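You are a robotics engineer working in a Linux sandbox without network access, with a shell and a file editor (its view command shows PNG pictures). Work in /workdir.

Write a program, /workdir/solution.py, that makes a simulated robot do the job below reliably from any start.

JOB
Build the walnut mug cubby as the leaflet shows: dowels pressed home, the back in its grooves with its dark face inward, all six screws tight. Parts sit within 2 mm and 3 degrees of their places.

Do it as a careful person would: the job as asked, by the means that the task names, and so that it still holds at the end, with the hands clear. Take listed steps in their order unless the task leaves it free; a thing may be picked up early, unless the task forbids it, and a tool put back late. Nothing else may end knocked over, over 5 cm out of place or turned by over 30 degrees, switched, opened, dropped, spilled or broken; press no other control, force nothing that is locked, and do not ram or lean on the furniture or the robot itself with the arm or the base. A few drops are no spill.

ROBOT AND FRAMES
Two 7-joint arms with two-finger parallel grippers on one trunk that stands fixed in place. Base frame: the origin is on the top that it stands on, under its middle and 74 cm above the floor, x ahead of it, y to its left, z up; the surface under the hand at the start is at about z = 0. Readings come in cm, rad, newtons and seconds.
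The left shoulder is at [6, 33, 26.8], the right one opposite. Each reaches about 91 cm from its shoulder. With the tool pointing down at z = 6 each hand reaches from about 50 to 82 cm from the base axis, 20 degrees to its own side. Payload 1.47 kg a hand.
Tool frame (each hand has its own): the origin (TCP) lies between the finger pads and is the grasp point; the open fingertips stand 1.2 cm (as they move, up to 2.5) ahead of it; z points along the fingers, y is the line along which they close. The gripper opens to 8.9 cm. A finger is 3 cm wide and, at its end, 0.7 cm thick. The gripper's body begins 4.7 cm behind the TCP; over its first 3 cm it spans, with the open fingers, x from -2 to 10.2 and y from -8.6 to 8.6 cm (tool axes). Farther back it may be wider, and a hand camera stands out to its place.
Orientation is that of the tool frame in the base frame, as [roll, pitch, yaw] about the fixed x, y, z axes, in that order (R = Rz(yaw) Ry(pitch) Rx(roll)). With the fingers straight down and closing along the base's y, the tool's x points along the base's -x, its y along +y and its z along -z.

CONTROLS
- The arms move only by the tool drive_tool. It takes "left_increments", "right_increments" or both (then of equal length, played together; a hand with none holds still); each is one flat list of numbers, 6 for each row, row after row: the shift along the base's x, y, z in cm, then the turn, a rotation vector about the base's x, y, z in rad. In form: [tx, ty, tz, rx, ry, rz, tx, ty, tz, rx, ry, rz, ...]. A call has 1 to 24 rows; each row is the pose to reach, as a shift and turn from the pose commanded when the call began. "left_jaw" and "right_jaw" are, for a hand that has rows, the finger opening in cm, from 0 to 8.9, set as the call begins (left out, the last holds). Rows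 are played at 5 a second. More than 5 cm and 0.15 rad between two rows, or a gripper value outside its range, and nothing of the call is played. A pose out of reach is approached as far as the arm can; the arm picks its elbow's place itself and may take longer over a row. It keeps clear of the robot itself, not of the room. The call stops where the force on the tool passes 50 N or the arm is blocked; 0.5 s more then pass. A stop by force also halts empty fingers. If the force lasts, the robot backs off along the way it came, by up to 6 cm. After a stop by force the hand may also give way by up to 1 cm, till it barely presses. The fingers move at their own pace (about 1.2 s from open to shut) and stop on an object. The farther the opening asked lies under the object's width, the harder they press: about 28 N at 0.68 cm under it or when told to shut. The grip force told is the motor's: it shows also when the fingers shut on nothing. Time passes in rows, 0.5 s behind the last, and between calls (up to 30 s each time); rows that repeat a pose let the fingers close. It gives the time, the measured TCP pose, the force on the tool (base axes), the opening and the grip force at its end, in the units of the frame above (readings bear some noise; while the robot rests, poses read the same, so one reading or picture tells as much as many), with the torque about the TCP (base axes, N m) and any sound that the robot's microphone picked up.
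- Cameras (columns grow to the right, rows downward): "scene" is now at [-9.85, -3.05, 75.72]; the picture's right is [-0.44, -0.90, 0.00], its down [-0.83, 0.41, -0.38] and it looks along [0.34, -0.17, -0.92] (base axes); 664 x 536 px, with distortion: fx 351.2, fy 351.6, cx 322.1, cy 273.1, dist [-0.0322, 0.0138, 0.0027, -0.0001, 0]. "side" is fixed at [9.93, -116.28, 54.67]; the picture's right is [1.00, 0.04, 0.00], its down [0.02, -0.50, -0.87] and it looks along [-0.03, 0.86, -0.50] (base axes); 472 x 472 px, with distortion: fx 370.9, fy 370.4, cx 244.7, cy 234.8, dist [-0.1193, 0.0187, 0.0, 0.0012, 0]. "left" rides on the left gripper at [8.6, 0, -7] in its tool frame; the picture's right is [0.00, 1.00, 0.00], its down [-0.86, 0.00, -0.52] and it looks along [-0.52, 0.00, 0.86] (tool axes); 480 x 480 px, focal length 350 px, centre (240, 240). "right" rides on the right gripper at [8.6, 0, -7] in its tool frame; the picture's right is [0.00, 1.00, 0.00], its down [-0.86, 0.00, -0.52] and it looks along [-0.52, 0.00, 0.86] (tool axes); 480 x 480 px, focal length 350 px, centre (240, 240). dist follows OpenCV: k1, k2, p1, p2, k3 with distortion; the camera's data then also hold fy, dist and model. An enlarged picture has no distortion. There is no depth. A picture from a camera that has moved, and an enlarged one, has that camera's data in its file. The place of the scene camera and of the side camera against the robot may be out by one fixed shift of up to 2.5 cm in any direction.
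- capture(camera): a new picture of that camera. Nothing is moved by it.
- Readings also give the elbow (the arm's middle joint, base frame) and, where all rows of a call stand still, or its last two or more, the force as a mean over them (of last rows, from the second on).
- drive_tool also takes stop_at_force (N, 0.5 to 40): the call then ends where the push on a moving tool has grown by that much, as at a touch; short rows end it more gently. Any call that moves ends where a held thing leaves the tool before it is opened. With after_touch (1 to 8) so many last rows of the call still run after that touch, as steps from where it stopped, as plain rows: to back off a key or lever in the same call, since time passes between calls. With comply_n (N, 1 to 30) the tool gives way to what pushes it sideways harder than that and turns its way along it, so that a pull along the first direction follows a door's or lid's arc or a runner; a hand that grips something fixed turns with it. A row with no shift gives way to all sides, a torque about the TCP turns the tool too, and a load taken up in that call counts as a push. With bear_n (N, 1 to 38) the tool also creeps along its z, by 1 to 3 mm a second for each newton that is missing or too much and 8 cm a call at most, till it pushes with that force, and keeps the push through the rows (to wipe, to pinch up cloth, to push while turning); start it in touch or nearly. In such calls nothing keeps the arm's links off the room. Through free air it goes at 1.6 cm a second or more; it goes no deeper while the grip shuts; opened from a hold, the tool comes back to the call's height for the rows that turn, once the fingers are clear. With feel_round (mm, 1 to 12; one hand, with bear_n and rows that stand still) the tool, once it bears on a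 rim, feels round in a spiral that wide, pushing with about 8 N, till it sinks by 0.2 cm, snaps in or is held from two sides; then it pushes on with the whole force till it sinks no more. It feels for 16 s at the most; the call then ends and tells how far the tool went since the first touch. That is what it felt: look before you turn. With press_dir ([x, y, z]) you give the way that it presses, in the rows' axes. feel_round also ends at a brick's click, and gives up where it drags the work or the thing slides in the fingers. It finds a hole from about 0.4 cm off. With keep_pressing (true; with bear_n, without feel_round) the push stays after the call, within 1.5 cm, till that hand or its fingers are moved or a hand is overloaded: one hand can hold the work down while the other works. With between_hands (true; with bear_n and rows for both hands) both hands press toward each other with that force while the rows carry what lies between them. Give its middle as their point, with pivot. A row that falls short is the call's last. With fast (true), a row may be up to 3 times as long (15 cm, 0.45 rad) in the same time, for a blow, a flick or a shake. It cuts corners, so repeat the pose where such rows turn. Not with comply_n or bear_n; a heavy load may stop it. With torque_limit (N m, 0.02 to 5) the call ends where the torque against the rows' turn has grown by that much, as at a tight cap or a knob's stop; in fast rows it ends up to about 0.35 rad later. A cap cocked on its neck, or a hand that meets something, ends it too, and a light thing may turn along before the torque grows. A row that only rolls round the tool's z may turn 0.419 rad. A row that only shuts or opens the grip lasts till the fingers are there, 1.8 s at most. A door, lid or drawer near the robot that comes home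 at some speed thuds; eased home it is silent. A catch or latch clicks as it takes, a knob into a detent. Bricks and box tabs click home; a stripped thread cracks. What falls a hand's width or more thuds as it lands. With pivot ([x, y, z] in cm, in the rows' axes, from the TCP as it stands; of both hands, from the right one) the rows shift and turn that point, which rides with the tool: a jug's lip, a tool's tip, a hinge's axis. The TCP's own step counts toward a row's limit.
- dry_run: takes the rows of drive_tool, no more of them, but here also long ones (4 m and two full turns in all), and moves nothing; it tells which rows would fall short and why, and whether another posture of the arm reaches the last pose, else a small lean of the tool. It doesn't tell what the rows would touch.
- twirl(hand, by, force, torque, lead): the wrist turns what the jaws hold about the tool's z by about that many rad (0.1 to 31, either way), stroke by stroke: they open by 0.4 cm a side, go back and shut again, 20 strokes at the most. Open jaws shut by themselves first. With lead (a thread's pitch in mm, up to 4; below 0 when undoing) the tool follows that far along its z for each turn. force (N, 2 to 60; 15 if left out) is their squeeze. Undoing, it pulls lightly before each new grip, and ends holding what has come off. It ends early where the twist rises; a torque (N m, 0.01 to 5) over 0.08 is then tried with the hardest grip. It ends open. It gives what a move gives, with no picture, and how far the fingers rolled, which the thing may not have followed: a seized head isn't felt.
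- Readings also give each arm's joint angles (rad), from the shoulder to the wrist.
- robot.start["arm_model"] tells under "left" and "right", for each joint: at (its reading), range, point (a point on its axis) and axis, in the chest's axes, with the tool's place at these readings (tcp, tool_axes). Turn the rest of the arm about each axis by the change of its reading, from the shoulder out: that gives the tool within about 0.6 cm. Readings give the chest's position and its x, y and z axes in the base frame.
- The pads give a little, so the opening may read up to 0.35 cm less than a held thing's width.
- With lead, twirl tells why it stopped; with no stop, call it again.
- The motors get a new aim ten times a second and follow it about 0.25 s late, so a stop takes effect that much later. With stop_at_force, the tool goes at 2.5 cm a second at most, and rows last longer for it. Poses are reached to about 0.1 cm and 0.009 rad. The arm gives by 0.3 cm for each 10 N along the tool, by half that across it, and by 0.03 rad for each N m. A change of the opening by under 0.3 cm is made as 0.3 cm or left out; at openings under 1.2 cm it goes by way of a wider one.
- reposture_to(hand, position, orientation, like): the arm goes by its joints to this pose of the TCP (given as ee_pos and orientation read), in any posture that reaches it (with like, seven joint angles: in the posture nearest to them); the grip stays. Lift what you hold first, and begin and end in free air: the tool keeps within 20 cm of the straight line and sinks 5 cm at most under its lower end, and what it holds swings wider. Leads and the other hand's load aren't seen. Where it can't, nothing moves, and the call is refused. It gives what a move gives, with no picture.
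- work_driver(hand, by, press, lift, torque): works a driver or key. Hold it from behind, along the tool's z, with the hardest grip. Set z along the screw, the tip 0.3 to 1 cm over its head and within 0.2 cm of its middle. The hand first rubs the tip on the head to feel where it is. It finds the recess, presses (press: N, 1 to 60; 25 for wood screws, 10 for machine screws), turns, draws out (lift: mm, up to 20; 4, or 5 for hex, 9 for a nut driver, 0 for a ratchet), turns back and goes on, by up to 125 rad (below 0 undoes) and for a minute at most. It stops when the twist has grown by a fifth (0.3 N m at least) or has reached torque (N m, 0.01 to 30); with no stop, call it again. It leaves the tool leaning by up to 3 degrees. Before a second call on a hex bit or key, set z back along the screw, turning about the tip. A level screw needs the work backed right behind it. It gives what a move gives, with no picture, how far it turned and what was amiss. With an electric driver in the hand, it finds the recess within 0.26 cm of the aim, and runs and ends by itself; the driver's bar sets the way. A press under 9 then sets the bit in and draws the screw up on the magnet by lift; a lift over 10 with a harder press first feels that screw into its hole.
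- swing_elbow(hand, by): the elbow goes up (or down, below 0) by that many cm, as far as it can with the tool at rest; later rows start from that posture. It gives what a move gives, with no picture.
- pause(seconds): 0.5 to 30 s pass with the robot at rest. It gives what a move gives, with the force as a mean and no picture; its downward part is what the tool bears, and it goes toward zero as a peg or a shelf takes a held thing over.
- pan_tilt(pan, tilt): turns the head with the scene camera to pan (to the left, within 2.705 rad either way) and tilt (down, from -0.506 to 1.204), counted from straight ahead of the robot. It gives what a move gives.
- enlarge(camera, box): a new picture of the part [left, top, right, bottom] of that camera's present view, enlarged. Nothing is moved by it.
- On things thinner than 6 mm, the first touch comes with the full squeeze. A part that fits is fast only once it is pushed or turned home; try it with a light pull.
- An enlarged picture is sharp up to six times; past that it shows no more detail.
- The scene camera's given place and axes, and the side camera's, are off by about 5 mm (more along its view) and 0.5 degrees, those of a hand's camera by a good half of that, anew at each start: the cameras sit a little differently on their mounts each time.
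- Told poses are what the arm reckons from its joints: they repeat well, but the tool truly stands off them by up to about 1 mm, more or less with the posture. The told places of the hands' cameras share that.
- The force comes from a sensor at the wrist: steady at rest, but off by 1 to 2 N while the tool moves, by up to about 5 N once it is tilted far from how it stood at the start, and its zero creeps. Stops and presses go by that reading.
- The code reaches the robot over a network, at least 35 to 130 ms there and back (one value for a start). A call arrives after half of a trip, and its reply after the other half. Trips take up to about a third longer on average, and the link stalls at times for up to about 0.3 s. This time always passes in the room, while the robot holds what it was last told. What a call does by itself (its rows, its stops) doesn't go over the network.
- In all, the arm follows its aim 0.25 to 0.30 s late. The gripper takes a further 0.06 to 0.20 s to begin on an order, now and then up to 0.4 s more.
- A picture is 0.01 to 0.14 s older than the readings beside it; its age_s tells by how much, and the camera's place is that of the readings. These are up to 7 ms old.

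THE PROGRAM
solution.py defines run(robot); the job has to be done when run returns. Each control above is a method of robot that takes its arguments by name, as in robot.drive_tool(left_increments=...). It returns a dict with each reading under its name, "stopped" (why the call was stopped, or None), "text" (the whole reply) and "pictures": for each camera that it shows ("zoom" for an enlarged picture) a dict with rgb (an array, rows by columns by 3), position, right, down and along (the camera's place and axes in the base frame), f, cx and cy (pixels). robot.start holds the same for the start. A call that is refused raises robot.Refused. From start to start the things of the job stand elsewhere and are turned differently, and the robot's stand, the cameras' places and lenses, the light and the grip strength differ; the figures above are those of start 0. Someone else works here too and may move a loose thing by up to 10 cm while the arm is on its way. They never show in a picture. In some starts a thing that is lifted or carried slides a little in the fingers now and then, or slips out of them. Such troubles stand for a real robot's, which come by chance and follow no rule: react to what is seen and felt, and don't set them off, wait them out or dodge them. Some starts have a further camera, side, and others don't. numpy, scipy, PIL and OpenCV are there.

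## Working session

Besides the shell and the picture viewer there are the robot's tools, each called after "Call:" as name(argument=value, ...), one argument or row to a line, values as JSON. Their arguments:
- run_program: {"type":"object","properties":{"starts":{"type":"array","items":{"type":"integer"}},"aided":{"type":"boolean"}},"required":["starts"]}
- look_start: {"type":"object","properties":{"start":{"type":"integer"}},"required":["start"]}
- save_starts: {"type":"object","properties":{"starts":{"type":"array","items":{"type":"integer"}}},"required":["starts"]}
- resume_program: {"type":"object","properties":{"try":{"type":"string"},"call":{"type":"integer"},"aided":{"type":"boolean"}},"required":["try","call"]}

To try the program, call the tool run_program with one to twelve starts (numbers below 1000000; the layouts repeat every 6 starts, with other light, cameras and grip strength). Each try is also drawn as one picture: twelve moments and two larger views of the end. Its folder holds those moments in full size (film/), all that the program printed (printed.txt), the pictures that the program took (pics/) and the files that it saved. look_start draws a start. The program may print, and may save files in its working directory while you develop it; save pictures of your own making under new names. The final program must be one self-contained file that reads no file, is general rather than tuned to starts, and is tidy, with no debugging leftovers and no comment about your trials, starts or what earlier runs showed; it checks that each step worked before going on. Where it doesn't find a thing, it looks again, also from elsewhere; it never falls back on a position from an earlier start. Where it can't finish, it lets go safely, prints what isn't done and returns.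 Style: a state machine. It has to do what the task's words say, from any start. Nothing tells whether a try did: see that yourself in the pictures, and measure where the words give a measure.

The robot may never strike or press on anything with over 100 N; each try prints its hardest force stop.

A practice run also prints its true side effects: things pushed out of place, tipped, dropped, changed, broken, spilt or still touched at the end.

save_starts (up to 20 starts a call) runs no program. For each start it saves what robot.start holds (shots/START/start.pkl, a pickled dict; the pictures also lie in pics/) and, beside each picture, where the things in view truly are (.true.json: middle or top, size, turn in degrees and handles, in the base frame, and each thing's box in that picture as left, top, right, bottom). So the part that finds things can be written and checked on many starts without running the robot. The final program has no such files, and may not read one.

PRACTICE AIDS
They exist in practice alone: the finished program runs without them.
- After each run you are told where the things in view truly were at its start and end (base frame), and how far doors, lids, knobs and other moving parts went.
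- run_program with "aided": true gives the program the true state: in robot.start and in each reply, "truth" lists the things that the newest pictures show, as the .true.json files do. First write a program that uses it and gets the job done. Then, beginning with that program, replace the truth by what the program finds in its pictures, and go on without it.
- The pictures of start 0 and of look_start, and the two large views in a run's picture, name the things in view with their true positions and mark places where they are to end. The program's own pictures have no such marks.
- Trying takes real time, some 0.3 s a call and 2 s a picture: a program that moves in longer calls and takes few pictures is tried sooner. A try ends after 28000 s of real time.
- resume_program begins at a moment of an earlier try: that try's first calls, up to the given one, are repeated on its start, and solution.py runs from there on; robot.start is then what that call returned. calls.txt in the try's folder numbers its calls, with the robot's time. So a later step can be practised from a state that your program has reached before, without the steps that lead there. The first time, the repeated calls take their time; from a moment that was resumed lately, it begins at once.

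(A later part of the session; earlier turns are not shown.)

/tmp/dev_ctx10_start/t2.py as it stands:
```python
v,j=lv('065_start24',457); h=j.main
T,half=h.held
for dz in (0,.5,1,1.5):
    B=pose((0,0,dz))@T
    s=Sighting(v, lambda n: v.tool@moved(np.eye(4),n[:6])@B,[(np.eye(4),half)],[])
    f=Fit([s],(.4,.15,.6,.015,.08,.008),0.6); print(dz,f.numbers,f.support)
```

```bash
cd /workdir/dev; cat -n a_core.py | sed -n 1,600p
```

```text
     1	"""Builds the walnut mug cubby: dowels, sides, divider, back, top and six screws, in the leaflet's order.
     2	
     3	Lengths are in cm, angles in rad, forces in N. A pose is a 4 x 4 matrix in the base frame.
     4	"""
     5	from collections import Counter
     6	
     7	import cv2
     8	import numpy as np
     9	from scipy import ndimage
    10	from scipy.optimize import least_squares
    11	
    12	X, Y, Z = np.eye(3)
    13	rad = np.radians
    14	
    15	
    16	class Trouble(Exception):
    17	    """A step did not work out."""
    18	
    19	
    20	class Lost(Trouble):
    21	    """A thing has left the fingers."""
    22	
    23	
    24	class Astray(Trouble):
    25	    """The bottom doesn't lie where it can be worked on."""
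    26	
    27	
    28	# ---------------------------------------------------------------- poses
    29	
    30	def unit(v):
    31	    v = np.asarray(v, float)
    32	    return v / np.linalg.norm(v)
    33	
    34	
    35	def turn(vector):
    36	    return cv2.Rodrigues(np.array(vector, float))[0]
    37	
    38	
    39	def turn_vector(R):
    40	    skew = np.array([R[2, 1] - R[1, 2], R[0, 2] - R[2, 0], R[1, 0] - R[0, 1]]) / 2
    41	    sine, cosine = np.linalg.norm(skew), (np.trace(R) - 1) / 2
    42	    if sine < 1e-4:
    43	        return skew if cosine > 0 else cv2.Rodrigues(np.array(R, float))[0].ravel()
    44	    return skew / sine * np.arctan2(sine, cosine)
    45	
    46	
    47	def nearest_rotation(M):
    48	    U, _, V = np.linalg.svd(M)
    49	    return U @ V
    50	
    51	
    52	def pose(point=(0, 0, 0), R=np.eye(3)):
    53	    T = np.eye(4)
    54	    T[:3, :3], T[:3, 3] = R, point
    55	    return T
    56	
    57	
    58	def flat(x, y, yaw, z=0.0):
    59	    return pose((x, y, z), turn(yaw * Z))
    60	
    61	
    62	def yaw_of(T):
    63	    return np.arctan2(T[1, 0], T[0, 0])
    64	
    65	
    66	def wrap(angle):
    67	    return (angle + np.pi) % (2 * np.pi) - np.pi
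    68	
    69	
    70	def inverse(T):
    71	    return pose(-T[:3, :3].T @ T[:3, 3], T[:3, :3].T)
    72	
    73	
    74	def apply(T, points):
    75	    return np.asarray(points, float) @ T[:3, :3].T + T[:3, 3]
    76	
    77	
    78	def shifted(T, by):
    79	    return pose(T[:3, 3] + by, T[:3, :3])
    80	
    81	
    82	def drawn_back(T, by):
    83	    """A tool pose moved back along its fingers."""
    84	    return T @ pose((0, 0, -by))
    85	
    86	
    87	def turned(T, vector, about):
    88	    R = turn(vector)
    89	    return pose(about + R @ (T[:3, 3] - about), R @ T[:3, :3])
    90	
    91	
    92	def aimed(point, along, camera_side):
    93	    """The tool pose at a point, with the fingers along one direction and the camera toward another."""
    94	    z = unit(along)
    95	    x = unit(np.asarray(camera_side, float) - z * (z @ camera_side))
    96	    return pose(point, np.c_[x, np.cross(z, x), z])
    97	
    98	
    99	def viewpoint(eye, target, up):
   100	    """The tool pose that has its camera at the eye, looking at the target, with `up` at the top of the picture."""
   101	    along = unit(np.asarray(target, float) - eye)
   102	    down = -unit(np.asarray(up, float) - along * (along @ up))
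   103	    return pose(eye, np.c_[np.cross(down, along), down, along]) @ inverse(MOUNT)
   104	
   105	
   106	def difference(A, B):
   107	    """The shift and the turn, in base axes, that take pose A to pose B."""
   108	    return np.r_[B[:3, 3] - A[:3, 3], turn_vector(B[:3, :3] @ A[:3, :3].T)]
   109	
   110	
   111	def moved(T, step):
   112	    return pose(T[:3, 3] + step[:3], turn(step[3:]) @ T[:3, :3])
   113	
   114	
   115	def between(A, B, shift, angle):
   116	    """Evenly spaced poses after A up to B, at most this far apart."""
   117	    step = difference(A, B)
   118	    count = int(max(1, np.ceil(np.linalg.norm(step[:3]) / shift), np.ceil(np.linalg.norm(step[3:]) / angle)))
   119	    return [moved(A, step * (i + 1) / count) for i in range(count)]
   120	
   121	
   122	def from_angles(point, angles):
   123	    return pose(point, turn(angles[2] * Z) @ turn(angles[1] * Y) @ turn(angles[0] * X))
   124	
   125	
   126	def to_angles(T):
   127	    yaw = yaw_of(T)
   128	    R = turn(-yaw * Z) @ T[:3, :3]
   129	    return [float(np.arctan2(-R[1, 2], R[1, 1])), float(np.arctan2(-R[2, 0], R[0, 0])), float(yaw)]
   130	
   131	
   132	def floats(values):
   133	    return [float(v) for v in np.ravel(values)]
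   134	
   135	
   136	# ---------------------------------------------------------------- the robot's shape
   137	
   138	MOUNT = pose((8.6, 0.0, -6.95), nearest_rotation(np.array([[0, 1, 0], [-.856, 0, -.517], [-.517, 0, .856]]).T))
   139	FRAME, FOCAL = 480, 350
   140	TIP = 2.55
   141	WIDE_OPEN = 8.9
   142	MAST = [(pose((0, 0, 3.5)), (5, 5, 3.5)), (pose((0, 0, 8.5)), (4, 2.8, 1.5)), (pose((-1, 0, 10.4)), (8.4, 2.7, 0.8)),
   143	        (pose((-4.5, 0, 43), turn(-0.185 * Y)), (2.2, 2.2, 34))]
   144	WALL = [(pose((79, 0, 50)), (10, 200, 100))]
   145	
   146	
   147	def hand_balls(opening):
   148	    """Balls (x, y, z, radius in the tool frame) that cover the gripper and its camera."""
   149	    balls = [(0, 0, -15, 4.2), (-4, 0, -10.3, 2.6), (9.6, 0, -8.5, 2.1), (6.3, 0, -11, 1.5)]
   150	    for s in (-1, 1):
   151	        finger = s * (opening / 2 + 0.6)
   152	        balls += [(0.4, 2.2 * s, -7.6, 3.3), (0.2, 1.2 * s, -11.5, 3.9), (0, s * (4.2 + 0.4 * opening), -5.3, 1.5),
   153	                  (0, finger, -1.8, 1.6), (0, finger, 1.0, 1.6)]
   154	    return np.array(balls, float)
   155	
   156	
   157	def box_balls(T, half, spacing=2.5):
   158	    """Balls that fill a board or a bar."""
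   159	    radius = min(half)
   160	    axes = [np.linspace(radius - h, h - radius, int(np.ceil(2 * (h - radius) / spacing)) + 1) for h in half]
   161	    points = np.stack(np.meshgrid(*axes), -1).reshape(-1, 3)
   162	    return np.c_[apply(T, points), np.full(len(points), radius + 0.2)]
   163	
   164	
   165	def box_distance(points, T, half):
   166	    outside = np.abs((points - T[:3, 3]) @ T[:3, :3]) - half
   167	    return np.linalg.norm(np.maximum(outside, 0), axis=-1) + np.minimum(outside.max(-1), 0)
   168	
   169	
   170	def ball_gap(points, radii, other_points, other_radii):
   171	    apart = np.linalg.norm(points[..., :, None, :] - other_points[..., None, :, :], axis=-1)
   172	    return (apart - radii[:, None] - other_radii).min((-1, -2))
   173	
   174	
   175	class Arm:
   176	    """Kinematics of one arm, for many postures at once."""
   177	
   178	    def __init__(self, model, chest):
   179	        self.zero = np.array(model["at"])
   180	        self.low, self.high = np.array(model["range"]).T
   181	        self.points = apply(chest, model["point"])
   182	        self.axes = np.array([unit(a) for a in model["axis"]]) @ chest[:3, :3].T
   183	        self.tool = chest @ pose(model["tcp"], nearest_rotation(np.array(model["tool_axes"]).T))
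   184	        self.skew = np.array([np.cross(np.eye(3), a) for a in self.axes])
   185	        self.shoulder = self.points[0]
   186	        shoulder, _, upper, elbow, wrist, _, flange = self.points
   187	        fore = wrist + self.axes[4] * ((elbow - wrist) @ self.axes[4])
   188	        along, up = self.tool[:3, 2], unit(upper - shoulder)
   189	        inward, outward = np.sign(shoulder[1]) * self.axes[[1, 3]] * [[-1], [1]]
   190	        balls = [(0, shoulder * (1, 1, f), 5.3) for f in (0.1, 0.35, 0.6, 0.8, 1.0)] + [(0, shoulder + 4.5 * inward, 5.3)]
   191	        self.column = len(balls)
   192	        balls += [(1, shoulder + a * inward + b * up, 5.3) for a, b in ((8.8, 0), (8.8, 6), (7.5, 11), (0, 12), (0, 18), (0, 24))]
   193	        self.root = len(balls)
   194	        balls += [(2, elbow + a * outward, 5.5) for a in (-1.5, 3.5, 8.5)]
   195	        balls += [(3, fore + 8 * outward + f * (wrist - fore), 4.8) for f in (0.05, 0.25)]
   196	        balls += [(4, fore + f * (wrist - fore), 5.3) for f in (0.25, 0.43, 0.62, 0.8)]
   197	        self.outer = len(balls)
   198	        balls += [(4, wrist + s * self.axes[5], 5.0) for s in (-3, 3)]
   199	        balls += [(5, flange - d * along, 4.3) for d in (12, 8, 4)]
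   200	        self.ball_links, self.ball_points, self.ball_radii = (np.array(v) for v in zip(*balls))
   201	
   202	    def links(self, Q):
   203	        R, t = np.tile(np.eye(3), (len(Q), 1, 1)), np.zeros((len(Q), 3))
   204	        turns, shifts = [], []
   205	        for point, K, change in zip(self.points, self.skew, (Q - self.zero).T):
   206	            pivot = R @ point + t
   207	            R = R @ (np.eye(3) + np.sin(change)[:, None, None] * K + (1 - np.cos(change))[:, None, None] * (K @ K))
   208	            t = pivot - R @ point
   209	            turns.append(R)
   210	            shifts.append(t)
   211	        return np.stack(turns, 1), np.stack(shifts, 1)
   212	
   213	    def forward(self, q):
   214	        R, t = self.links(np.array([q]))
   215	        return pose(t[0, -1], R[0, -1]) @ self.tool
   216	
   217	    def balls(self, Q, on_tool):
   218	        R, t = self.links(np.atleast_2d(Q))
   219	        arm = np.einsum("nbij,bj->nbi", R[:, self.ball_links], self.ball_points) + t[:, self.ball_links]
   220	        hand = np.einsum("nij,bj->nbi", R[:, -1], apply(self.tool, on_tool[:, :3])) + t[:, -1, None]
   221	        return np.concatenate([arm, hand], 1), np.r_[self.ball_radii, on_tool[:, 3]]
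   222	
   223	    def room(self, Q):
   224	        """How far each posture stays from the joints' limits; the elbow may come closer to its own."""
   225	        return (np.minimum(Q - self.low, self.high - Q) + (0, 0, 0, 0.17, 0, 0, 0)).min(1)
   226	
   227	    def solve(self, T, Q, steps, free=np.ones(7)):
   228	        """Moves the postures Q toward the pose T; also tells which of them get there."""
   229	        Q = np.array(Q, float)
   230	        for _ in range(steps):
   231	            R, t = self.links(Q)
   232	            tcp, axes = R[:, -1] @ self.tool[:3, 3] + t[:, -1], R[:, -1] @ self.tool[:3, :3]
   233	            twist = np.cross(axes.transpose(0, 2, 1), T[:3, :3].T).sum(1) / 2
   234	            error = np.c_[(T[:3, 3] - tcp) / 30, twist]
   235	            A = np.einsum("nkij,kj->nki", R, self.axes)
   236	            P = np.einsum("nkij,kj->nki", R, self.points) + t
   237	            J = np.concatenate([np.cross(A, tcp[:, None] - P) / 30, A], 2) * free[:, None]
   238	            move = (J @ np.linalg.solve(J.transpose(0, 2, 1) @ J + 1e-3 * np.eye(6), error[..., None]))[..., 0]
   239	            move *= np.minimum(1, 0.5 / (np.abs(move).max(1) + 1e-9))[:, None]
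   240	            Q = np.clip(Q + move, self.low + 0.03, self.high - 0.03)
   241	        upright = np.einsum("nij,ij->n", axes, T[:3, :3]) > 2
   242	        return Q, upright & (np.linalg.norm(error, axis=1) < 2e-3)
   243	
   244	    def postures(self, T):
   245	        """Distinct postures that reach the pose T with the elbow up and the wrist bent the usual way."""
   246	        rng = np.random.default_rng(0)
   247	        seeds = rng.uniform([-1.8, -0.9, 0, 1.2, -2.6, 0.5, -2.8], [1.8, 0.8, 0, 2.8, 2.6, 2.4, 2.8], (70, 7))
   248	        seeds[:, 2] = np.resize([0, 0, 0, 0.4, -0.4], len(seeds))
   249	        Q, good = self.solve(T, seeds, 30, np.array([1, 1, 0, 1, 1, 1, 1.0]))
   250	        found = []
   251	        for q in Q[good & (Q[:, 5] > 0.2) & (Q[:, 3] > 0.6) & (np.abs(Q[:, 0]) < 2.3)]:
   252	            if all(np.abs(q - other).max() > 0.1 for other in found):
   253	                found.append(q)
   254	        return np.array(found).reshape(-1, 7)
   255	
   256	
   257	class Hand:
   258	    """One arm with its gripper and camera: it plans its ways and makes the robot's calls."""
   259	
   260	    def __init__(self, cell, name):
   261	        start = cell.robot.start
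   262	        chest = pose(start["chest position"], nearest_rotation(np.array(start["chest axes"]).T))
   263	        self.cell, self.name = cell, name
   264	        self.arm = Arm(cell.arm_model[name], chest)
   265	        self.base = self.arm.shoulder * (1, 1, 0)
   266	        self.side = np.sign(self.base[1])
   267	        self.held, self.load = None, np.zeros((0, 4))
   268	        self.camera_error, self.table_colour = np.eye(4), np.ones(3)
   269	        self.rng = np.random.default_rng(1)
   270	        self.aim = self.T
   271	
   272	    def reading(self, key):
   273	        return np.array(self.cell.reply[f"{self.name}_{key}"], float)
   274	
   275	    @property
   276	    def T(self):
   277	        return from_angles(self.reading("ee_pos"), self.reading("orientation"))
   278	
   279	    @property
   280	    def q(self):
   281	        return self.reading("joint angles")
   282	
   283	    @property
   284	    def opening(self):
   285	        return float(self.reading("opening"))
   286	
   287	    @property
   288	    def force(self):
   289	        return self.reading("wrist_force")
   290	
   291	    @property
   292	    def other(self):
   293	        return next(hand for hand in self.cell.hands if hand is not self)
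   294	
   295	    def carry(self, T=None, half=None):
   296	        """Notes the box, in the tool frame, that the hand holds; without one, that it holds nothing."""
   297	        self.held, self.load = (None, np.zeros((0, 4))) if T is None else ((T, half), box_balls(T, half))
   298	
   299	    def outline(self, Q):
   300	        return self.arm.balls(Q, np.r_[hand_balls(self.opening), self.load])
   301	
   302	    # planning
   303	
   304	    def clearance(self, Q, touching=False):
   305	        """The least gap to anything for each posture; with touching, the fingers and the load don't count."""
   306	        arm = self.arm
   307	        points, radii = self.outline(Q)
   308	        body = len(arm.ball_radii) + len(hand_balls(0))
   309	        if touching:
   310	            keep = np.r_[np.ones(len(arm.ball_radii), bool), hand_balls(0)[:, 2] < -7]
   311	            points, radii = points[:, :body][:, keep], radii[:body][keep]
   312	        moving, moving_radii = points[:, arm.column:], radii[arm.column:]
   313	        slack = 2.7 * (np.arange(arm.column, len(radii)) < arm.root)  # the shoulder keeps to its way exactly
   314	        gap = (moving[..., 2] - moving_radii).min(1)
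   315	        for T, half in self.cell.obstacles():
   316	            gap = np.minimum(gap, (box_distance(moving, T, half) - moving_radii + slack).min(1))
   317	        other, other_radii = self.other.outline(self.other.q)
   318	        if touching:
   319	            other, other_radii = other[:, :body], other_radii[:body]
   320	        gap = np.minimum(gap, ball_gap(moving, moving_radii, other, other_radii))
   321	        root = slice(0, arm.root)
   322	        gap = np.minimum(gap, ball_gap(points[:, arm.outer:], radii[arm.outer:], points[:, root], radii[root]) + 1)
   323	        if len(radii) > body:
   324	            fore = slice(arm.root, arm.outer + 2)
< truncated 13 characters >      gap = np.minimum(gap, ball_gap(points[:, body:], radii[body:], points[:, fore], radii[fore]))
   326	        return gap
   327	
   328	    def strain(self, Q):
   329	        """For each posture, how hard the load's weight turns it between the pads, against what they hold safely."""
   330	        if not self.held:
   331	            return np.zeros(len(Q))
   332	        (T, half), down = self.held, -(self.arm.links(Q)[0][:, -1] @ self.arm.tool[:3, :3])[:, 2]
   333	        return np.abs(np.cross(T[:3, 3], down)[:, 1]) * np.prod(half) / min(half) / 400
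   334	
   335	    def rate(self, poses):
   336	        """The best posture for the first pose from which straight moves reach the others, and its cost."""
   337	        arm = self.arm
   338	        Q = arm.postures(poses[0])
   339	        if not len(Q):
   340	            return None, np.inf
   341	        cost = 2.5 * np.abs(Q[:, 2]) + 0.1 * np.abs(Q - self.q).sum(1) + 2 * np.maximum(np.abs(Q[:, 1]) - 1.2, 0)
   342	        gap, room, now = self.clearance(Q), arm.room(Q), Q
   343	        cost[gap < 0.2] = np.inf
   344	        for A, B in zip(poses, poses[1:]):
   345	            for T in between(A, B, 4.0, 0.2):
   346	                now, good = arm.solve(T, now, 6)
   347	                near = self.clearance(now, touching=True)
   348	                cost[~good | (near < -0.3)] = np.inf
   349	                gap, room = np.minimum(gap, near + 1), np.minimum(room, arm.room(now))
   350	        cost += 0.5 * np.maximum(2.5 - gap, 0) + 8 * np.maximum(0.25 - room, 0)
   351	        best = int(np.argmin(cost))
   352	        return Q[best], cost[best]
   353	
   354	    def choose(self, options, good_enough=0.9):
   355	        """The index of the best of some pose sequences; earlier ones are preferred."""
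   356	        costs = []
   357	        for poses in options:
   358	            costs.append(self.rate(poses)[1] + 0.1 * len(costs))
   359	            if costs[-1] < good_enough:
   360	                break
   361	        if not np.isfinite(min(costs)):
   362	            raise Trouble(f"the {self.name} hand can't reach its place")
   363	        return int(np.argmin(costs))
   364	
   365	    def path(self, goal, margins):
   366	        """Postures from the present one to the goal with free straight ways between them."""
   367	        start, arm = self.q, self.arm
   368	        ends = np.array([start, goal])
   369	        end_gaps, most_strain = self.clearance(ends), max(1, *self.strain(ends) + 0.15)
   370	
   371	        def free(a, b, margin):
   372	            Q = np.linspace(a, b, int(np.abs(b - a).max() / 0.04) + 2)
   373	            if self.strain(Q).max() > most_strain:
   374	                return False
   375	            from_ends = np.abs(Q[:, None] - ends).max(2)
   376	            need = np.minimum(margin, (end_gaps - 0.15 + 6 * np.maximum(from_ends - 0.05, 0)).min(1))
   377	            return all((self.clearance(Q[k::3]) >= need[k::3]).all() for k in range(min(3, len(Q))))
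   378	
   379	        def raised(q, height):
   380	            T = arm.forward(q)
   381	            if T[2, 3] > height - 2:
   382	                return []
   383	            Q, good = arm.solve(shifted(T, (height - T[2, 3]) * Z), [q], 25)
   384	            return [Q[0]] if good[0] and Q[0, 5] > 0.2 else []
   385	
   386	        for margin in margins:
   387	            for height in (0, 16, 28, 38, 50):
   388	                way = [start, *raised(start, height), *raised(goal, height), goal]
   389	                if all(free(a, b, margin) for a, b in zip(way, way[1:])):
   390	                    if len(way) > 2 and free(way[0], way[2], margin):
   391	                        del way[1]
   392	                    return way
   393	        return self.wander(start, goal, lambda a, b: free(a, b, 2.5))
   394	
   395	    def wander(self, start, goal, free):
   396	        """Grows a tree of postures from either end until they meet, and shortens the way through them."""
   397	        trees = [[(start, None)], [(goal, None)]]
   398	        for k in range(700):
   399	            spread = (0.3 + k / 400) * np.array([1, .7, .1, 1, .6, .6, .8])
   400	            sample = start + self.rng.random() * (goal - start) + self.rng.normal(size=7) * spread
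   401	            sample, tips = np.clip(sample, self.arm.low + 0.1, self.arm.high - 0.1), []
   402	            sample[5] = max(sample[5], 0.4)
   403	            for tree in trees:
   404	                node = min(tree, key=lambda n: np.linalg.norm(n[0] - sample))
   405	                reach = np.linalg.norm(sample - node[0])
   406	                if free(node[0], sample):
   407	                    tree.append((sample, node))
   408	                    tips.append(tree[-1])
   409	                elif reach > 0.35 and free(node[0], part := node[0] + (sample - node[0]) * 0.35 / reach):
   410	                    tree.append((part, node))
   411	            if len(tips) == 2:
   412	                break
   413	        else:
   414	            raise Trouble(f"the {self.name} hand finds no free way")
   415	        halves = [[], []]
   416	        for half, node in zip(halves, tips):
   417	            while node is not None:
   418	                half.append(node[0])
   419	                node = node[1]
   420	        way = halves[0][::-1] + halves[1][1:]
   421	        for _ in range(40):
   422	            i = self.rng.integers(1, len(way) - 1)
   423	            middle = way[i] + self.rng.uniform(0.2, 0.6) * ((way[i - 1] + way[i + 1]) / 2 - way[i])
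   424	            if len(way) > 3 and free(way[i - 1], way[i + 1]):
   425	                del way[i]
   426	            elif free(way[i - 1], middle) and free(middle, way[i + 1]):
   427	                way[i] = middle
   428	        return way
   429	
   430	    # moving
   431	
   432	    def travel(self, T, *then):
   433	        """Goes through free air to T, in a posture from which straight moves reach the further poses."""
   434	        goal, cost = self.rate([T, *then])
   435	        if not np.isfinite(cost):
   436	            raise Trouble(f"the {self.name} hand can't reach its place")
   437	        self.take_posture(goal)
   438	        return goal
   439	
   440	    def take_posture(self, goal):
   441	        for margins in ((4.0, 2.5), (4.0, 2.5), (7.0, 5.0, 2.5), (9.0, 6.0, 2.5)):
   442	            way = self.path(np.array(goal), margins)
   443	            if all(self.sweep(q) for q in way[1:]):
   444	                return
   445	        raise Trouble(f"the {self.name} hand doesn't get to its place")
   446	
   447	    def sweep(self, goal):
   448	        """Leads the tool along the way on which all joints turn evenly to this posture.
   449	
   450	        The arm lets its elbow drift as it goes, so the elbow is set right wherever that comes to much."""
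   451	        pace, swing = (3.0, 0.11) if len(self.load) else (4.5, 0.14)
   452	        poses = [self.arm.forward(q) for q in np.linspace(self.q, goal, 31)]
   453	        steps = np.array([difference(A, B) for A, B in zip(poses, poses[1:])])
   454	        effort = np.maximum(np.linalg.norm(steps[:, :3], axis=1) / pace, np.linalg.norm(steps[:, 3:], axis=1) / swing)
   455	        effort = np.r_[0, np.cumsum(effort + 1e-6)]
   456	        marks = np.interp(np.linspace(0, effort[-1], int(1.05 * effort[-1]) + 2)[1:], effort, np.linspace(0, 1, 31))
   457	        rows, drifted = [], self.q
   458	        for k, q in enumerate(self.q + np.outer(marks, goal - self.q), 1):
   459	            rows.append(self.arm.forward(q))
   460	            drifted = self.arm.solve(rows[-1], [drifted], 3)[0][0]
   461	            if k == len(marks) or self.stray(drifted, q) > 1:
   462	                stopped = self.follow(rows, 4.9, 0.149)
   463	                if stopped and "force" in stopped:
   464	                    raise Trouble(f"the {self.name} hand met something on its way")
   465	                if not stopped and self.stray(self.q, q) > (1 if k == len(marks) else 0.7):
   466	                    self.reposture(q)
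   467	                if stopped or self.stray(self.q, q) > 1.3:
   468	                    return False
   469	                rows, drifted = [], self.q
   470	        return True
   471	
   472	    def stray(self, q, planned):
   473	        """How far a posture is from the planned one with the same pose of the tool, against what does no harm."""
   474	        (here, there), (gap, planned_gap) = self.outline([q, planned])[0], self.clearance([q, planned])
   475	        return max(np.linalg.norm(here - there, axis=1).max() / 8, np.abs(q - planned)[3:].max() / 0.6,
   476	                   (planned_gap - gap) / max(planned_gap - 1.5, 1.5))
   477	
   478	    def reposture(self, q):
   479	        T = self.arm.forward(q)
   480	        try:
   481	            self.cell.call("reposture_to", hand=self.name, position=floats(T[:3, 3]), orientation=to_angles(T),
   482	                           like=floats(q))
   483	            self.aim = self.T
   484	        except self.cell.robot.Refused:
   485	            pass
   486	
   487	    def drive(self, poses, **options):
   488	        """One call of drive_tool through these poses; gives the reason why it fell short, or None."""
   489	        options[f"{self.name}_increments"] = floats([difference(self.aim, T) for T in poses])
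   490	        stopped = self.cell.call("drive_tool", **options)["stopped"]
   491	        off, free = difference(self.T, poses[-1]), "bear_n" not in options and np.linalg.norm(self.force) < 15
   492	        if not stopped and free and (np.linalg.norm(off[:3]) > 1.5 or np.linalg.norm(off[3:]) > 0.1):
   493	            stopped = "out of reach"
   494	        self.aim = self.T if stopped or "bear_n" in options else poses[-1]
   495	        return stopped
   496	
   497	    def follow(self, poses, pace=3.0, swing=0.1, **options):
   498	        """Goes straight from pose to pose, at most `pace` cm and `swing` rad a row."""
   499	        rows = [T for A, B in zip([self.aim, *poses], poses) for T in between(A, B, pace, swing)]
   500	        for batch in np.array_split(rows, (len(rows) + 23) // 24):
   501	            stopped = self.drive(batch, **options)
   502	            if stopped:
   503	                return stopped
   504	        return None
   505	
   506	    def line(self, T, pace=3.0, swing=0.1):
   507	        """Goes straight to T through free air and makes up for what it falls short."""
   508	        stopped = self.follow([T], pace, swing)
   509	        for _ in range(2):
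   510	            off = difference(self.T, T)
   511	            if stopped or (np.linalg.norm(off[:3]) < 0.13 and np.linalg.norm(off[3:]) < 0.012):
   512	                break
   513	            self.aim = self.T
   514	            stopped = self.follow([T], pace, swing)
   515	        if stopped:
   516	            raise Trouble(f"the {self.name} hand was stopped: {stopped}")
   517	
   518	    def touch(self, T, force, pace=0.5):
   519	        """Goes straight toward T; tells whether something stopped it before."""
   520	        return bool(self.follow([T], pace, 0.03, stop_at_force=force))
   521	
   522	    def wiggle(self, T, sway):
   523	        """Goes slowly to T while swaying to and fro."""
   524	        step = difference(self.aim, T)
   525	        self.drive([shifted(moved(self.aim, step * k / 24), np.sin(k * np.pi / 3) * sway) for k in range(1, 25)])
   526	
   527	    def bear(self, force, direction, seconds=2.0, **options):
   528	        return self.drive([self.aim] * min(24, int(5 * seconds)), bear_n=force, press_dir=floats(direction), **options)
   529	
   530	    def weigh(self):
   531	        """The upward force on the tool at rest."""
   532	        self.cell.call("pause", seconds=1.0)
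   533	        return self.force[2]
   534	
   535	    def jaw(self, opening):
   536	        self.drive([self.aim], **{f"{self.name}_jaw": float(opening)})
   537	
   538	    def grasp(self, width):
   539	        """Shuts the fingers; tells whether they hold something of this width."""
   540	        self.jaw(0)
   541	        return max(width - 0.36, 0.4 * width) < self.opening < width + 0.2
   542	
   543	    def release(self, opening):
   544	        self.carry()
   545	        self.jaw(opening)
   546	
   547	    def rise(self, by, pace=3.0):
   548	        self.line(shifted(self.aim, by * Z), pace)
   549	
   550	    def look(self, points=None, border=1.5):
   551	        """A picture of this hand's camera; with points, of the part that holds them, enlarged."""
   552	        self.cell.call("pause", seconds=0.5)
   553	        if points is not None:
   554	            in_camera = apply(inverse(self.T @ MOUNT), np.reshape(points, (-1, 3)))
   555	            depth = np.maximum(in_camera[:, 2:], 1)
   556	            pixels, reach = FRAME / 2 + FOCAL * in_camera[:, :2] / depth, FOCAL * border / depth
   557	            low, high = np.clip([(pixels - reach).min(0), (pixels + reach).max(0)], 0, FRAME)
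   558	            size = max((high - low).max(), FRAME / 6)
   559	            if size < 0.8 * FRAME:
   560	                corner = np.clip((low + high - size) / 2, 0, FRAME - size)
   561	                box = [int(v) for v in (*corner, *(corner + size))]
   562	                return self.view(self.cell.call("enlarge", camera=self.name, box=box)["pictures"]["zoom"])
   563	        return self.view(self.cell.call("capture", camera=self.name)["pictures"][self.name])
   564	
   565	    def view(self, picture):
   566	        return View(picture, self.camera_error, self.table_colour, self.opening)
   567	
   568	    def tool_in(self, view):
   569	        """This hand's pose when a picture was just taken; its own camera tells that most exactly."""
   570	        return view.tool if np.linalg.norm((view.tool - self.T)[:3, 3]) < 1 else self.T
   571	
   572	
   573	class Cell:
   574	    """The robot with both hands, and the boxes that they must keep clear of."""
   575	
   576	    def __init__(self, robot):
   577	        self.robot, self.reply = robot, robot.start
   578	        self.arm_model = robot.start["arm_model"]
   579	        self.boxes = {"mast": MAST, "wall": WALL}
   580	        self.hands = [Hand(self, "left"), Hand(self, "right")]
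   581	
   582	    def call(self, name, **arguments):
   583	        reply = getattr(self.robot, name)(**arguments)
   584	        if "left_ee_pos" in reply:
   585	            self.reply = reply
   586	        for hand in self.hands:
   587	            if hand.held and hand.opening < 0.8 * min(hand.held[1]):
   588	                hand.carry()
   589	                hand.aim = hand.T
   590	                raise Lost(f"what the {hand.name} hand held has slipped out")
   591	        return reply
   592	
   593	    def obstacles(self):
   594	        return [(T, np.array(half)) for boxes in self.boxes.values() for T, half in boxes]
   595	
```

```bash
cd /workdir/dev; cat off.py; cat t2.py | head -80; cat xp.py | head -120; cat dry.py | sed -n 1,200p
```

```text
import glob, sys
class Fake:
    class Refused(Exception): pass
    def __init__(s, n=1): s.start = pickle.load(open(f'/workdir/shots/{n}/start.pkl', 'rb'))
def log(*a): print(' '.join(fmt(v) for v in a))
def lv(run, call):
    run = glob.glob(f'/workdir/runs/{run}*')[0]
    a, blob = pickle.load(open(f'{run}/v/{call:04d}.pkl', 'rb')); j = JOB[0] = Job(Fake()); j.cell.reply = thaw(j, blob)['reply']
    return View(*a), j
def ls(run): return [int(f[-8:-4]) for f in sorted(glob.glob(glob.glob(f'/workdir/runs/{run}*')[0] + '/v/*.pkl'))]
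def big(v, S=2): return cv2.resize(np.asarray(v.picture['rgb']), None, fx=S, fy=S, interpolation=cv2.INTER_CUBIC)
def draw(sightings, numbers, S=2):
    ims = {}
    for s in sightings:
        im = ims.setdefault(id(s.view), big(s.view, S))
        ok = np.abs(s.misfit(numbers)) < np.maximum(.05, .8 * s.scale)
        for p, o in zip(s.view.pixels(s.in_camera(numbers, s.points)), ok):
            cv2.circle(im, tuple(int(v) for v in p * S), 1, (0, 255, 0) if o else (255, 0, 0), -1)
    return list(ims.values())
def wire(im, v, boxes, S=2, col=(0, 255, 255)):
    for T, half in boxes:
        P = v.project(corners(T, half)) * S
        for i in range(8):
            for b in (1, 2, 4):
                if not i & b: cv2.line(im, tuple(int(x * 8 - 4) for x in P[i]), tuple(int(x * 8 - 4) for x in P[i | b]), col, 1, cv2.LINE_AA, 3)
    return im
def show(ims, cols=2, scale=1.0):
    H = max(i.shape[0] for i in ims); W = max(i.shape[1] for i in ims)
    m = np.zeros((H * ((len(ims) + cols - 1) // cols), W * cols, 3), 'u1')
    for k, i in enumerate(ims):
        if i.ndim == 2: i = np.dstack([np.clip(i * 255., 0, 255).astype('u1')] * 3)
        m[k // cols * H:k // cols * H + i.shape[0], k % cols * W:k % cols * W + i.shape[1]] = i
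    Image.fromarray(cv2.resize(m, None, fx=scale, fy=scale, interpolation=cv2.INTER_AREA)).save('/workdir/pics/m.png')
LAY = {0: dict(rack=(27,12.8,8.4), block=(31,-70,0), stand=(5.6,-68.9,-29), leaflet=(50.6,-36.3,7)),
 1: dict(rack=(27.3,68.3,5), block=(31,-10,0), stand=(9.95,-5.6,-5), leaflet=(58.1,22.5,-9)),
 2: dict(rack=(20,67,10), block=(31,-15,0), stand=(10.4,-15.2,37), leaflet=(51.7,23.5,9)),
 3: dict(rack=(28.4,66.5,9), block=(31,-10,0), stand=(12.1,.2,23), leaflet=(48.5,24.2,9)),
 4: dict(rack=(22.5,65.6,8), block=(31,-10,0), stand=(11.2,-6,-14), leaflet=(57.5,38.6,-3)),
 5: dict(rack=(25.6,68.7,17), block=(31,-10,0), stand=(14.2,-10.1,8), leaflet=(54.7,22.4,-16))}
def put(h, T=None, q=None):
    if q is None: q = h.rate([T])[0]
    T = h.arm.forward(q); r = h.cell.reply; n = h.name
    r[n + '_ee_pos'] = list(T[:3, 3]); r[n + '_orientation'] = to_angles(T); r[n + '_joint angles'] = list(q); h.aim = T
def layout(k, built=('bottom', 'left side', 'right side', 'divider', 'back')):
    j = JOB[0] = Job(Fake(k)); j.cell.reply = dict(j.cell.reply); L = LAY[k]
    j.main, j.far = j.cell.hands[::-1] if k == 0 else j.cell.hands
    j.built = list(built); j.racked = [p for p in SLOT if p not in built]
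    for t, (x, y, a) in L.items(): j.note(t, flat(x, y, rad(a)))
    j.note('driver', j.place['block'] @ pose((0, -4.2, 0)))
    j.note('cubby', j.building_site())
    for h in j.cell.hands:
        j.cell.reply[h.name + '_opening'] = 3.0
        q = h.arm.postures(aimed(h.base + (-12, 41 * h.side, 47), -Z, (-12, 41 * h.side, 0))); put(h, q=q[np.argmin(np.abs(q[:, 2]) + .1 * np.abs(q[:, 6]))])
    return j
def lst(run, name, k=0):
    f = sorted(glob.glob(glob.glob(f'/workdir/runs/{run}*')[0] + f'/s/*{name}*.pkl'))[k]
    j = JOB[0] = Job(Fake()); j.cell.reply = thaw(j, open(f, 'rb').read())['reply']; return j
import re
def log(*a): pass
for f in sorted(glob.glob('/workdir/runs/066*/log.txt'))[::-1][:9]:
    run=f.split('/')[3]; L=open(f).read().split('\n'); st=''; seen=set()
    for l in L:
        if 'STATE' in l: st=l.split()[3]
        m=re.match(r'\[(\d+) \d+\] held (\w+) 0 ',l)
        if m and st=='set_upright' and m.group(1) not in seen:
            seen.add(m.group(1)); c=int(m.group(1)); cs=ls(run); a=cs[cs.index(c)-1]
            v1,_=lv(run,a); v2,j=lv(run,c); h=j.main; B,half=h.held; out=[]
            for k in (0,.15,.3):
                ss=[Sighting(v,lambda n: v1.tool@moved(np.eye(4),n[:6])@B,[(np.eye(4),half)],j.hiders(),image=v.unwooden+k*v.grey) for v in (v1,v2)]
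                fit=Fit(ss,(.4,.15,.4,.015,.08,.008),2.0); foot=apply(moved(np.eye(4),fit.numbers)@B,(0,0,-9.15))
                out.append('%.2f %s'%(fit.share(.08),foot.round(2)))
            print(run[-2:],c,*out,sep=' | ')

import pickle, time, os, traceback
from PIL import Image
np.set_printoptions(precision=3, suppress=True, linewidth=200)
CALLS = [0]; LOG = []; JOB = [None]
class Rob:
    def __init__(s, r): s.r = r; s.start = dict(r.start); s.start.setdefault('arm_model', MODEL); s.Refused = r.Refused
    def __getattr__(s, n):
        def f(**k):
            try: r = getattr(s.r, n)(**k)
            except s.r.Refused as e:
                log('REFUSED', n, e); raise
            CALLS[0] += 1
            if r.get('sound') or r.get('heard'): log('SOUND', r.get('sound'), r.get('heard'))
            if r.get('stopped') and 'changed by as' not in r['stopped']: log('STOP', n, r['stopped'][:200], r['left_wrist_force'], r['right_wrist_force'])
            return r
        return f
def fmt(v):
    if isinstance(v, np.ndarray) and v.shape == (4, 4):
        if abs(v[2, 2] - 1) < 1e-9: return '(%.2f %.2f %.2f | %.2f)' % (*v[:3, 3], np.degrees(yaw_of(v)))
        return '(%.2f %.2f %.2f | %.2f %.2f %.2f)' % (*v[:3, 3], *np.degrees(turn_vector(v[:3, :3])))
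    if isinstance(v, (float, np.floating)): return '%.3g' % v
    if isinstance(v, (list, tuple)) and v and isinstance(v[0], (float, np.floating)): return str(np.array(v))
    return str(v)
def log(*a):
    line = '[%d %.0f] ' % (CALLS[0], JOB[0].cell.reply.get('clock', 0) if JOB[0] else 0) + ' '.join(fmt(v) for v in a)
    with open('log.txt', 'a') as f: f.write(line + '\n')
def say(h, tag=''):
    r = h.cell.reply; n = h.name
    log(tag, 'p', h.T[:3, 3], 'F', r[n + '_wrist_force'], 'M', r[n + '_ft_torque'], 'open', r[n + '_opening'], r[n + '_grasp_force'], {k: str(v)[:300 if k != 'stopped' else 70] for k, v in r.items() if not k.startswith(('left', 'right', 'chest', 'head', 'text', 'truth', 'pictures', 'stopped in', 'stops so', 'clock')) and v})
def shot(c, cam, name, at=None, size=None):
    r = c.call('capture', camera=cam); p = r['pictures'][cam]
    if at is not None:
        v = np.array(at) - p['position']; d = v @ p['along']
        u, w = p['cx'] + p['f'] * (v @ p['right']) / d, p['cy'] + p['f'] * (v @ p['down']) / d; s = size * p['f'] / d / 2
        H, W = p['rgb'].shape[:2]; s = min(s, min(H, W) / 2 - 1); u = np.clip(u, s, W - s); w = np.clip(w, s, H - s)
        r = c.call('enlarge', camera=cam, box=[int(u - s), int(w - s), int(u + s), int(w + s)]); p = r['pictures']['zoom']
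    Image.fromarray(p['rgb']).save(name + '.png')
    return r
def tr(r, name, near=None, d=3):
    for t in r.get('truth', []):
        if name in t['name'] and (near is None or np.linalg.norm(np.array(t['centre']) - near) < d): log('   truth', t['name'], t['centre'], t.get('yaw'), t.get('tilt'), t.get('foot_top_z'))
_look = Hand.look
def _lk(s, *a, **k):
    v = _look(s, *a, **k); os.makedirs('v', exist_ok=True); v.call = CALLS[0]
    pickle.dump(((v.picture, s.camera_error, s.table_colour, s.opening), freeze(JOB[0])), open('v/%04d.pkl' % CALLS[0], 'wb')); return v
Hand.look = _lk
_sweep = Hand.sweep
def _sw(s, goal):
    r = _sweep(s, goal)
    if not r: log('sweep', s.name, r, 'want', goal.round(2), 'got', s.q.round(2), s.cell.reply.get('stopped'))
    return r
Hand.sweep = _sw
def freeze(j):
    d = {k: v for k, v in j.__dict__.items() if k not in ('cell', 'main', 'far', 'survey', 'pending')}
    return pickle.dumps(dict(job=d, main=j.main.name, boxes=j.cell.boxes, calls=CALLS[0], reply={k: v for k, v in j.cell.reply.items() if k != 'pictures'},
        hands=[{k: v for k, v in h.__dict__.items() if k not in ('cell', 'arm')} for h in j.cell.hands]))
def thaw(j, blob):
    d = pickle.loads(blob); d['job'].pop('again', 0); j.__dict__.update(d['job']); j.cell.boxes = d['boxes']; j.cell.boxes['wall'] = WALL; CALLS[0] = d['calls']
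    for h, v in zip(j.cell.hands, d['hands']): h.__dict__.update(v)
    j.main, j.far = j.cell.hands if d['main'] == 'left' else j.cell.hands[::-1]
    return d
def keep(j, name):
    log('KEEP', name); open('state_%s.pkl' % name, 'wb').write(freeze(j))
RESUME = [None]
_init = Job.__init__
def _ini(s, robot):
    JOB[0] = None; _init(s, Rob(robot)); JOB[0] = s
    if RESUME[0]:
        blob = open('/workdir/runs/' + RESUME[0][0], 'rb').read(); thaw(s, blob); s.visits.clear(); s.survey = getattr(s, RESUME[0][1])
Job.__init__ = _ini
_enter = Job.enter
T0 = time.time()
def _en(s, state):
    log('STATE', state.__name__, s.part, s.hole, 'real %d' % (time.time() - T0))
    os.makedirs('s', exist_ok=True); open('s/%04d_%s.pkl' % (CALLS[0], state.__name__), 'wb').write(freeze(s))
    return _enter(s, state)
Job.enter = _en
# kinematic dry run of the whole job: ./t.sh dry.py LAYOUT [dx dy dyaw]
K=int(sys.argv[1]); DX,DY,DA=[float(a) for a in sys.argv[2:5]] or (0,0,0)
VERB=os.environ.get('V')
START={0:None}
truth=[t for f in glob.glob(f'/workdir/shots/{K}/pics/*.true.json') for t in __import__('json').load(open(f))['things']]
class Kin(Fake):
    pass
Hand.look=_look; Job.enter=_enter; Job.__init__=_init
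j=JOB[0]=Job(Fake(K)); c=j.cell; c.reply=dict(c.reply); c.reply['stopped']=None
STATE=['']; WORST={}
def note_gap(h,q):
    if SWEEP[0]:
        g=h.clearance([q])[0]
        if g<WORST.get(STATE[0],(9,))[0]: WORST[STATE[0]]=(round(g,1),h.name)
SWEEP=[False]; NREP=[0]; ROWS=[0]
def call(name,**a):
    c.reply['stopped']=None; CALLS[0]+=1
    if name=='reposture_to':
        h=next(h for h in c.hands if h.name==a['hand']); put(h,q=np.array(a['like'])); NREP[0]+=1
    if name=='drive_tool':
        h=next(h for h in c.hands if h.name+'_increments' in a); aim=h.aim; q=h.q
        if h.name+'_jaw' in a: c.reply[h.name+'_opening']=a[h.name+'_jaw']
        for r in np.reshape(a[h.name+'_increments'],(-1,6)):
            Q,ok=h.arm.solve(moved(aim,r),[q],6); q=Q[0]; note_gap(h,q); ROWS[0]+=1
            if not ok[0]: c.reply['stopped']='out of reach'; print('   !! out of reach',STATE[0],h.name,q.round(2)); break
        put(h,q=q); h.aim=aim
    return c.reply
c.call=call
def sweep(s,goal):
    SWEEP[0]=True
    try: return _sw(s,goal)
    finally: SWEEP[0]=False
Hand.sweep=sweep
class V:
    def sees(s,p): return np.ones(len(p),bool)
    def __init__(s,h): s.tool=h.T; s.T=s.told=h.T@MOUNT; s.picture=None; s.grey=None
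Hand.look=lambda s,*a,**k: V(s)
Hand.view=lambda s,p: None
def table_colour(v): return np.ones(3)
def grasp(s,w): c.reply[s.name+'_opening']=w; return True
Hand.grasp=grasp
_touch=Hand.touch; SINK=[0]
def touch(s,T,force,pace=.5):
    if STATE[0]=='set_upright' and force==9:
        SINK[0]+=1; T=shifted(T,(1.9 if SINK[0]%2 else 1.7)*Z)
    _touch(s,T,force,pace); return STATE[0]=='square_up'
Hand.touch=touch
L=LAY[K]; B0={0:(20,-30,0)}
def search(s,thing,views,near=None,within=0):
    if thing in L: x,y,a=L[thing]; s.note(thing,flat(x,y,rad(a)))
    if thing=='driver': s.note('driver',flat(L['block'][0],L['block'][1]-4.2,0))
    if thing=='cubby':
        t=next(t for t in truth if 'bottom' in t['name']); s.note('cubby',flat(*t['centre'][:2],rad(t['yaw']+90)))
    return True
Table.search=search
SQ=[0]
def track(s,thing,view,*a):
    if STATE[0]=='square_up':
        SQ[0]+=1; site=s.building_site()
        if SQ[0]==2: s.note('cubby',site@flat(0,0,0.15))
        if SQ[0]==3: s.note('cubby',site@flat(0,0,-0.15))
        if SQ[0]>=4: s.note('cubby',site)
    return True
Table.track=track
def calibrate(s):
    hand,T=s.main,s.place['cubby']@flat(DX,DY,rad(DA)); s.note('cubby',T); print('cubby',fmt(T))
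    for eye, up in (((0, 0, 36), X), ((13, 0, 30), X), ((3, 17, 30), Y), ((3, -17, 30), -Y)):
        hand.travel(viewpoint(apply(T, eye), apply(T, (0, 0, THICK)), up))
    s.find('stand'); s.screws=[PINS[k] for k in (0,1,5,6,7,11)]; s.dowels=[p for p in PINS if p not in s.screws]
    return s.next_step()
Job.calibrate=calibrate; j.pending=j.calibrate
def press_home(s,spot,R,force,sway=None):
    hand,home=s.main,pose(spot,R)@pose((0,0,-TIP)); hand.line(shifted(home,2.6*Z)); hand.jaw(0); hand.line(shifted(home,-.9*Z)); hand.line(shifted(home,3.5*Z)); return True
Job.press_home=press_home
def dowel_slide(*a): return 0
Table.locate_in_rack=lambda s,part,view: s.place['rack']@in_rack(part)
Table.measure_held=lambda s,*a: None
Table.measure_over=lambda s,h,*a: inverse(s.place['cubby'])@h.T@h.held[0]
LT=[0]
def laid(s):
    for eyes in ([((22, 10, 45), X)], [((0, 25, 48), Y), ((4, 25, 48), X)]): s.watch(s.main,(0,0,15),eyes)
    LT[0]+=1; return {1:(.3,.3,0),2:(-.3,-.3,0)}.get(LT[0],(0,0,0))
Table.measure_laid_top=laid
def fd(s): T=s.place['driver']; s.main.travel(viewpoint(T[:3, 3] + 50 * Z, T[:3, 3], X))
Table.find_driver=fd
def driver_pose(v,bit,*a): return bit
def head_height(*a): return 0
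Job.sticks=lambda s,h: True
def spot_offset(*a): return np.zeros(3)
def screw_head(*a): return np.zeros(3)
def screw_hangs(*a): return STATE[0]!='check_screw'
def work(s,by,**k):
    h=s.main; z=5.7 if by<2 else TOP-.1; h.line(shifted(h.aim,(z-apply(h.T,s.tip)[2])*Z)); s.worked=h.T; s.stalled=True; s.proud=-.1
    if by<2:
        gaps=h.clearance(h.q-np.outer([0,.6,1.14],np.eye(7)[6]),True); print('   pick',s.screws[0],h.q.round(2),gaps.round(1)); h.line(h.aim@flat(0,0,1.14))
    h.rise(5)
Job.work_driver=work
if not VERB: log=lambda *a: a[0] in('sweep','TROUBLE') and print('  ',*[fmt(v) for v in a])
if os.environ.get('HOOK'): exec(open(os.environ['HOOK']).read())
state=j.survey; t0=time.time()
while state:
    state=j.enter(state); STATE[0]=state.__name__; t=time.time()
    if VERB: print(STATE[0],j.part)
    try: nxt=state()
    except Trouble as e: print('  ',j.part,j.hole,end=' '); nxt=j.recover(state,e)
    if time.time()-t>12: print('   slow',STATE[0],j.part,round(time.time()-t))
    state=nxt
print('layout',K,'calls',CALLS[0],'rows',ROWS[0],'repostures',NREP[0],'cpu',round(time.time()-t0),{k:v for k,v in WORST.items() if v[0]<1.0})
```

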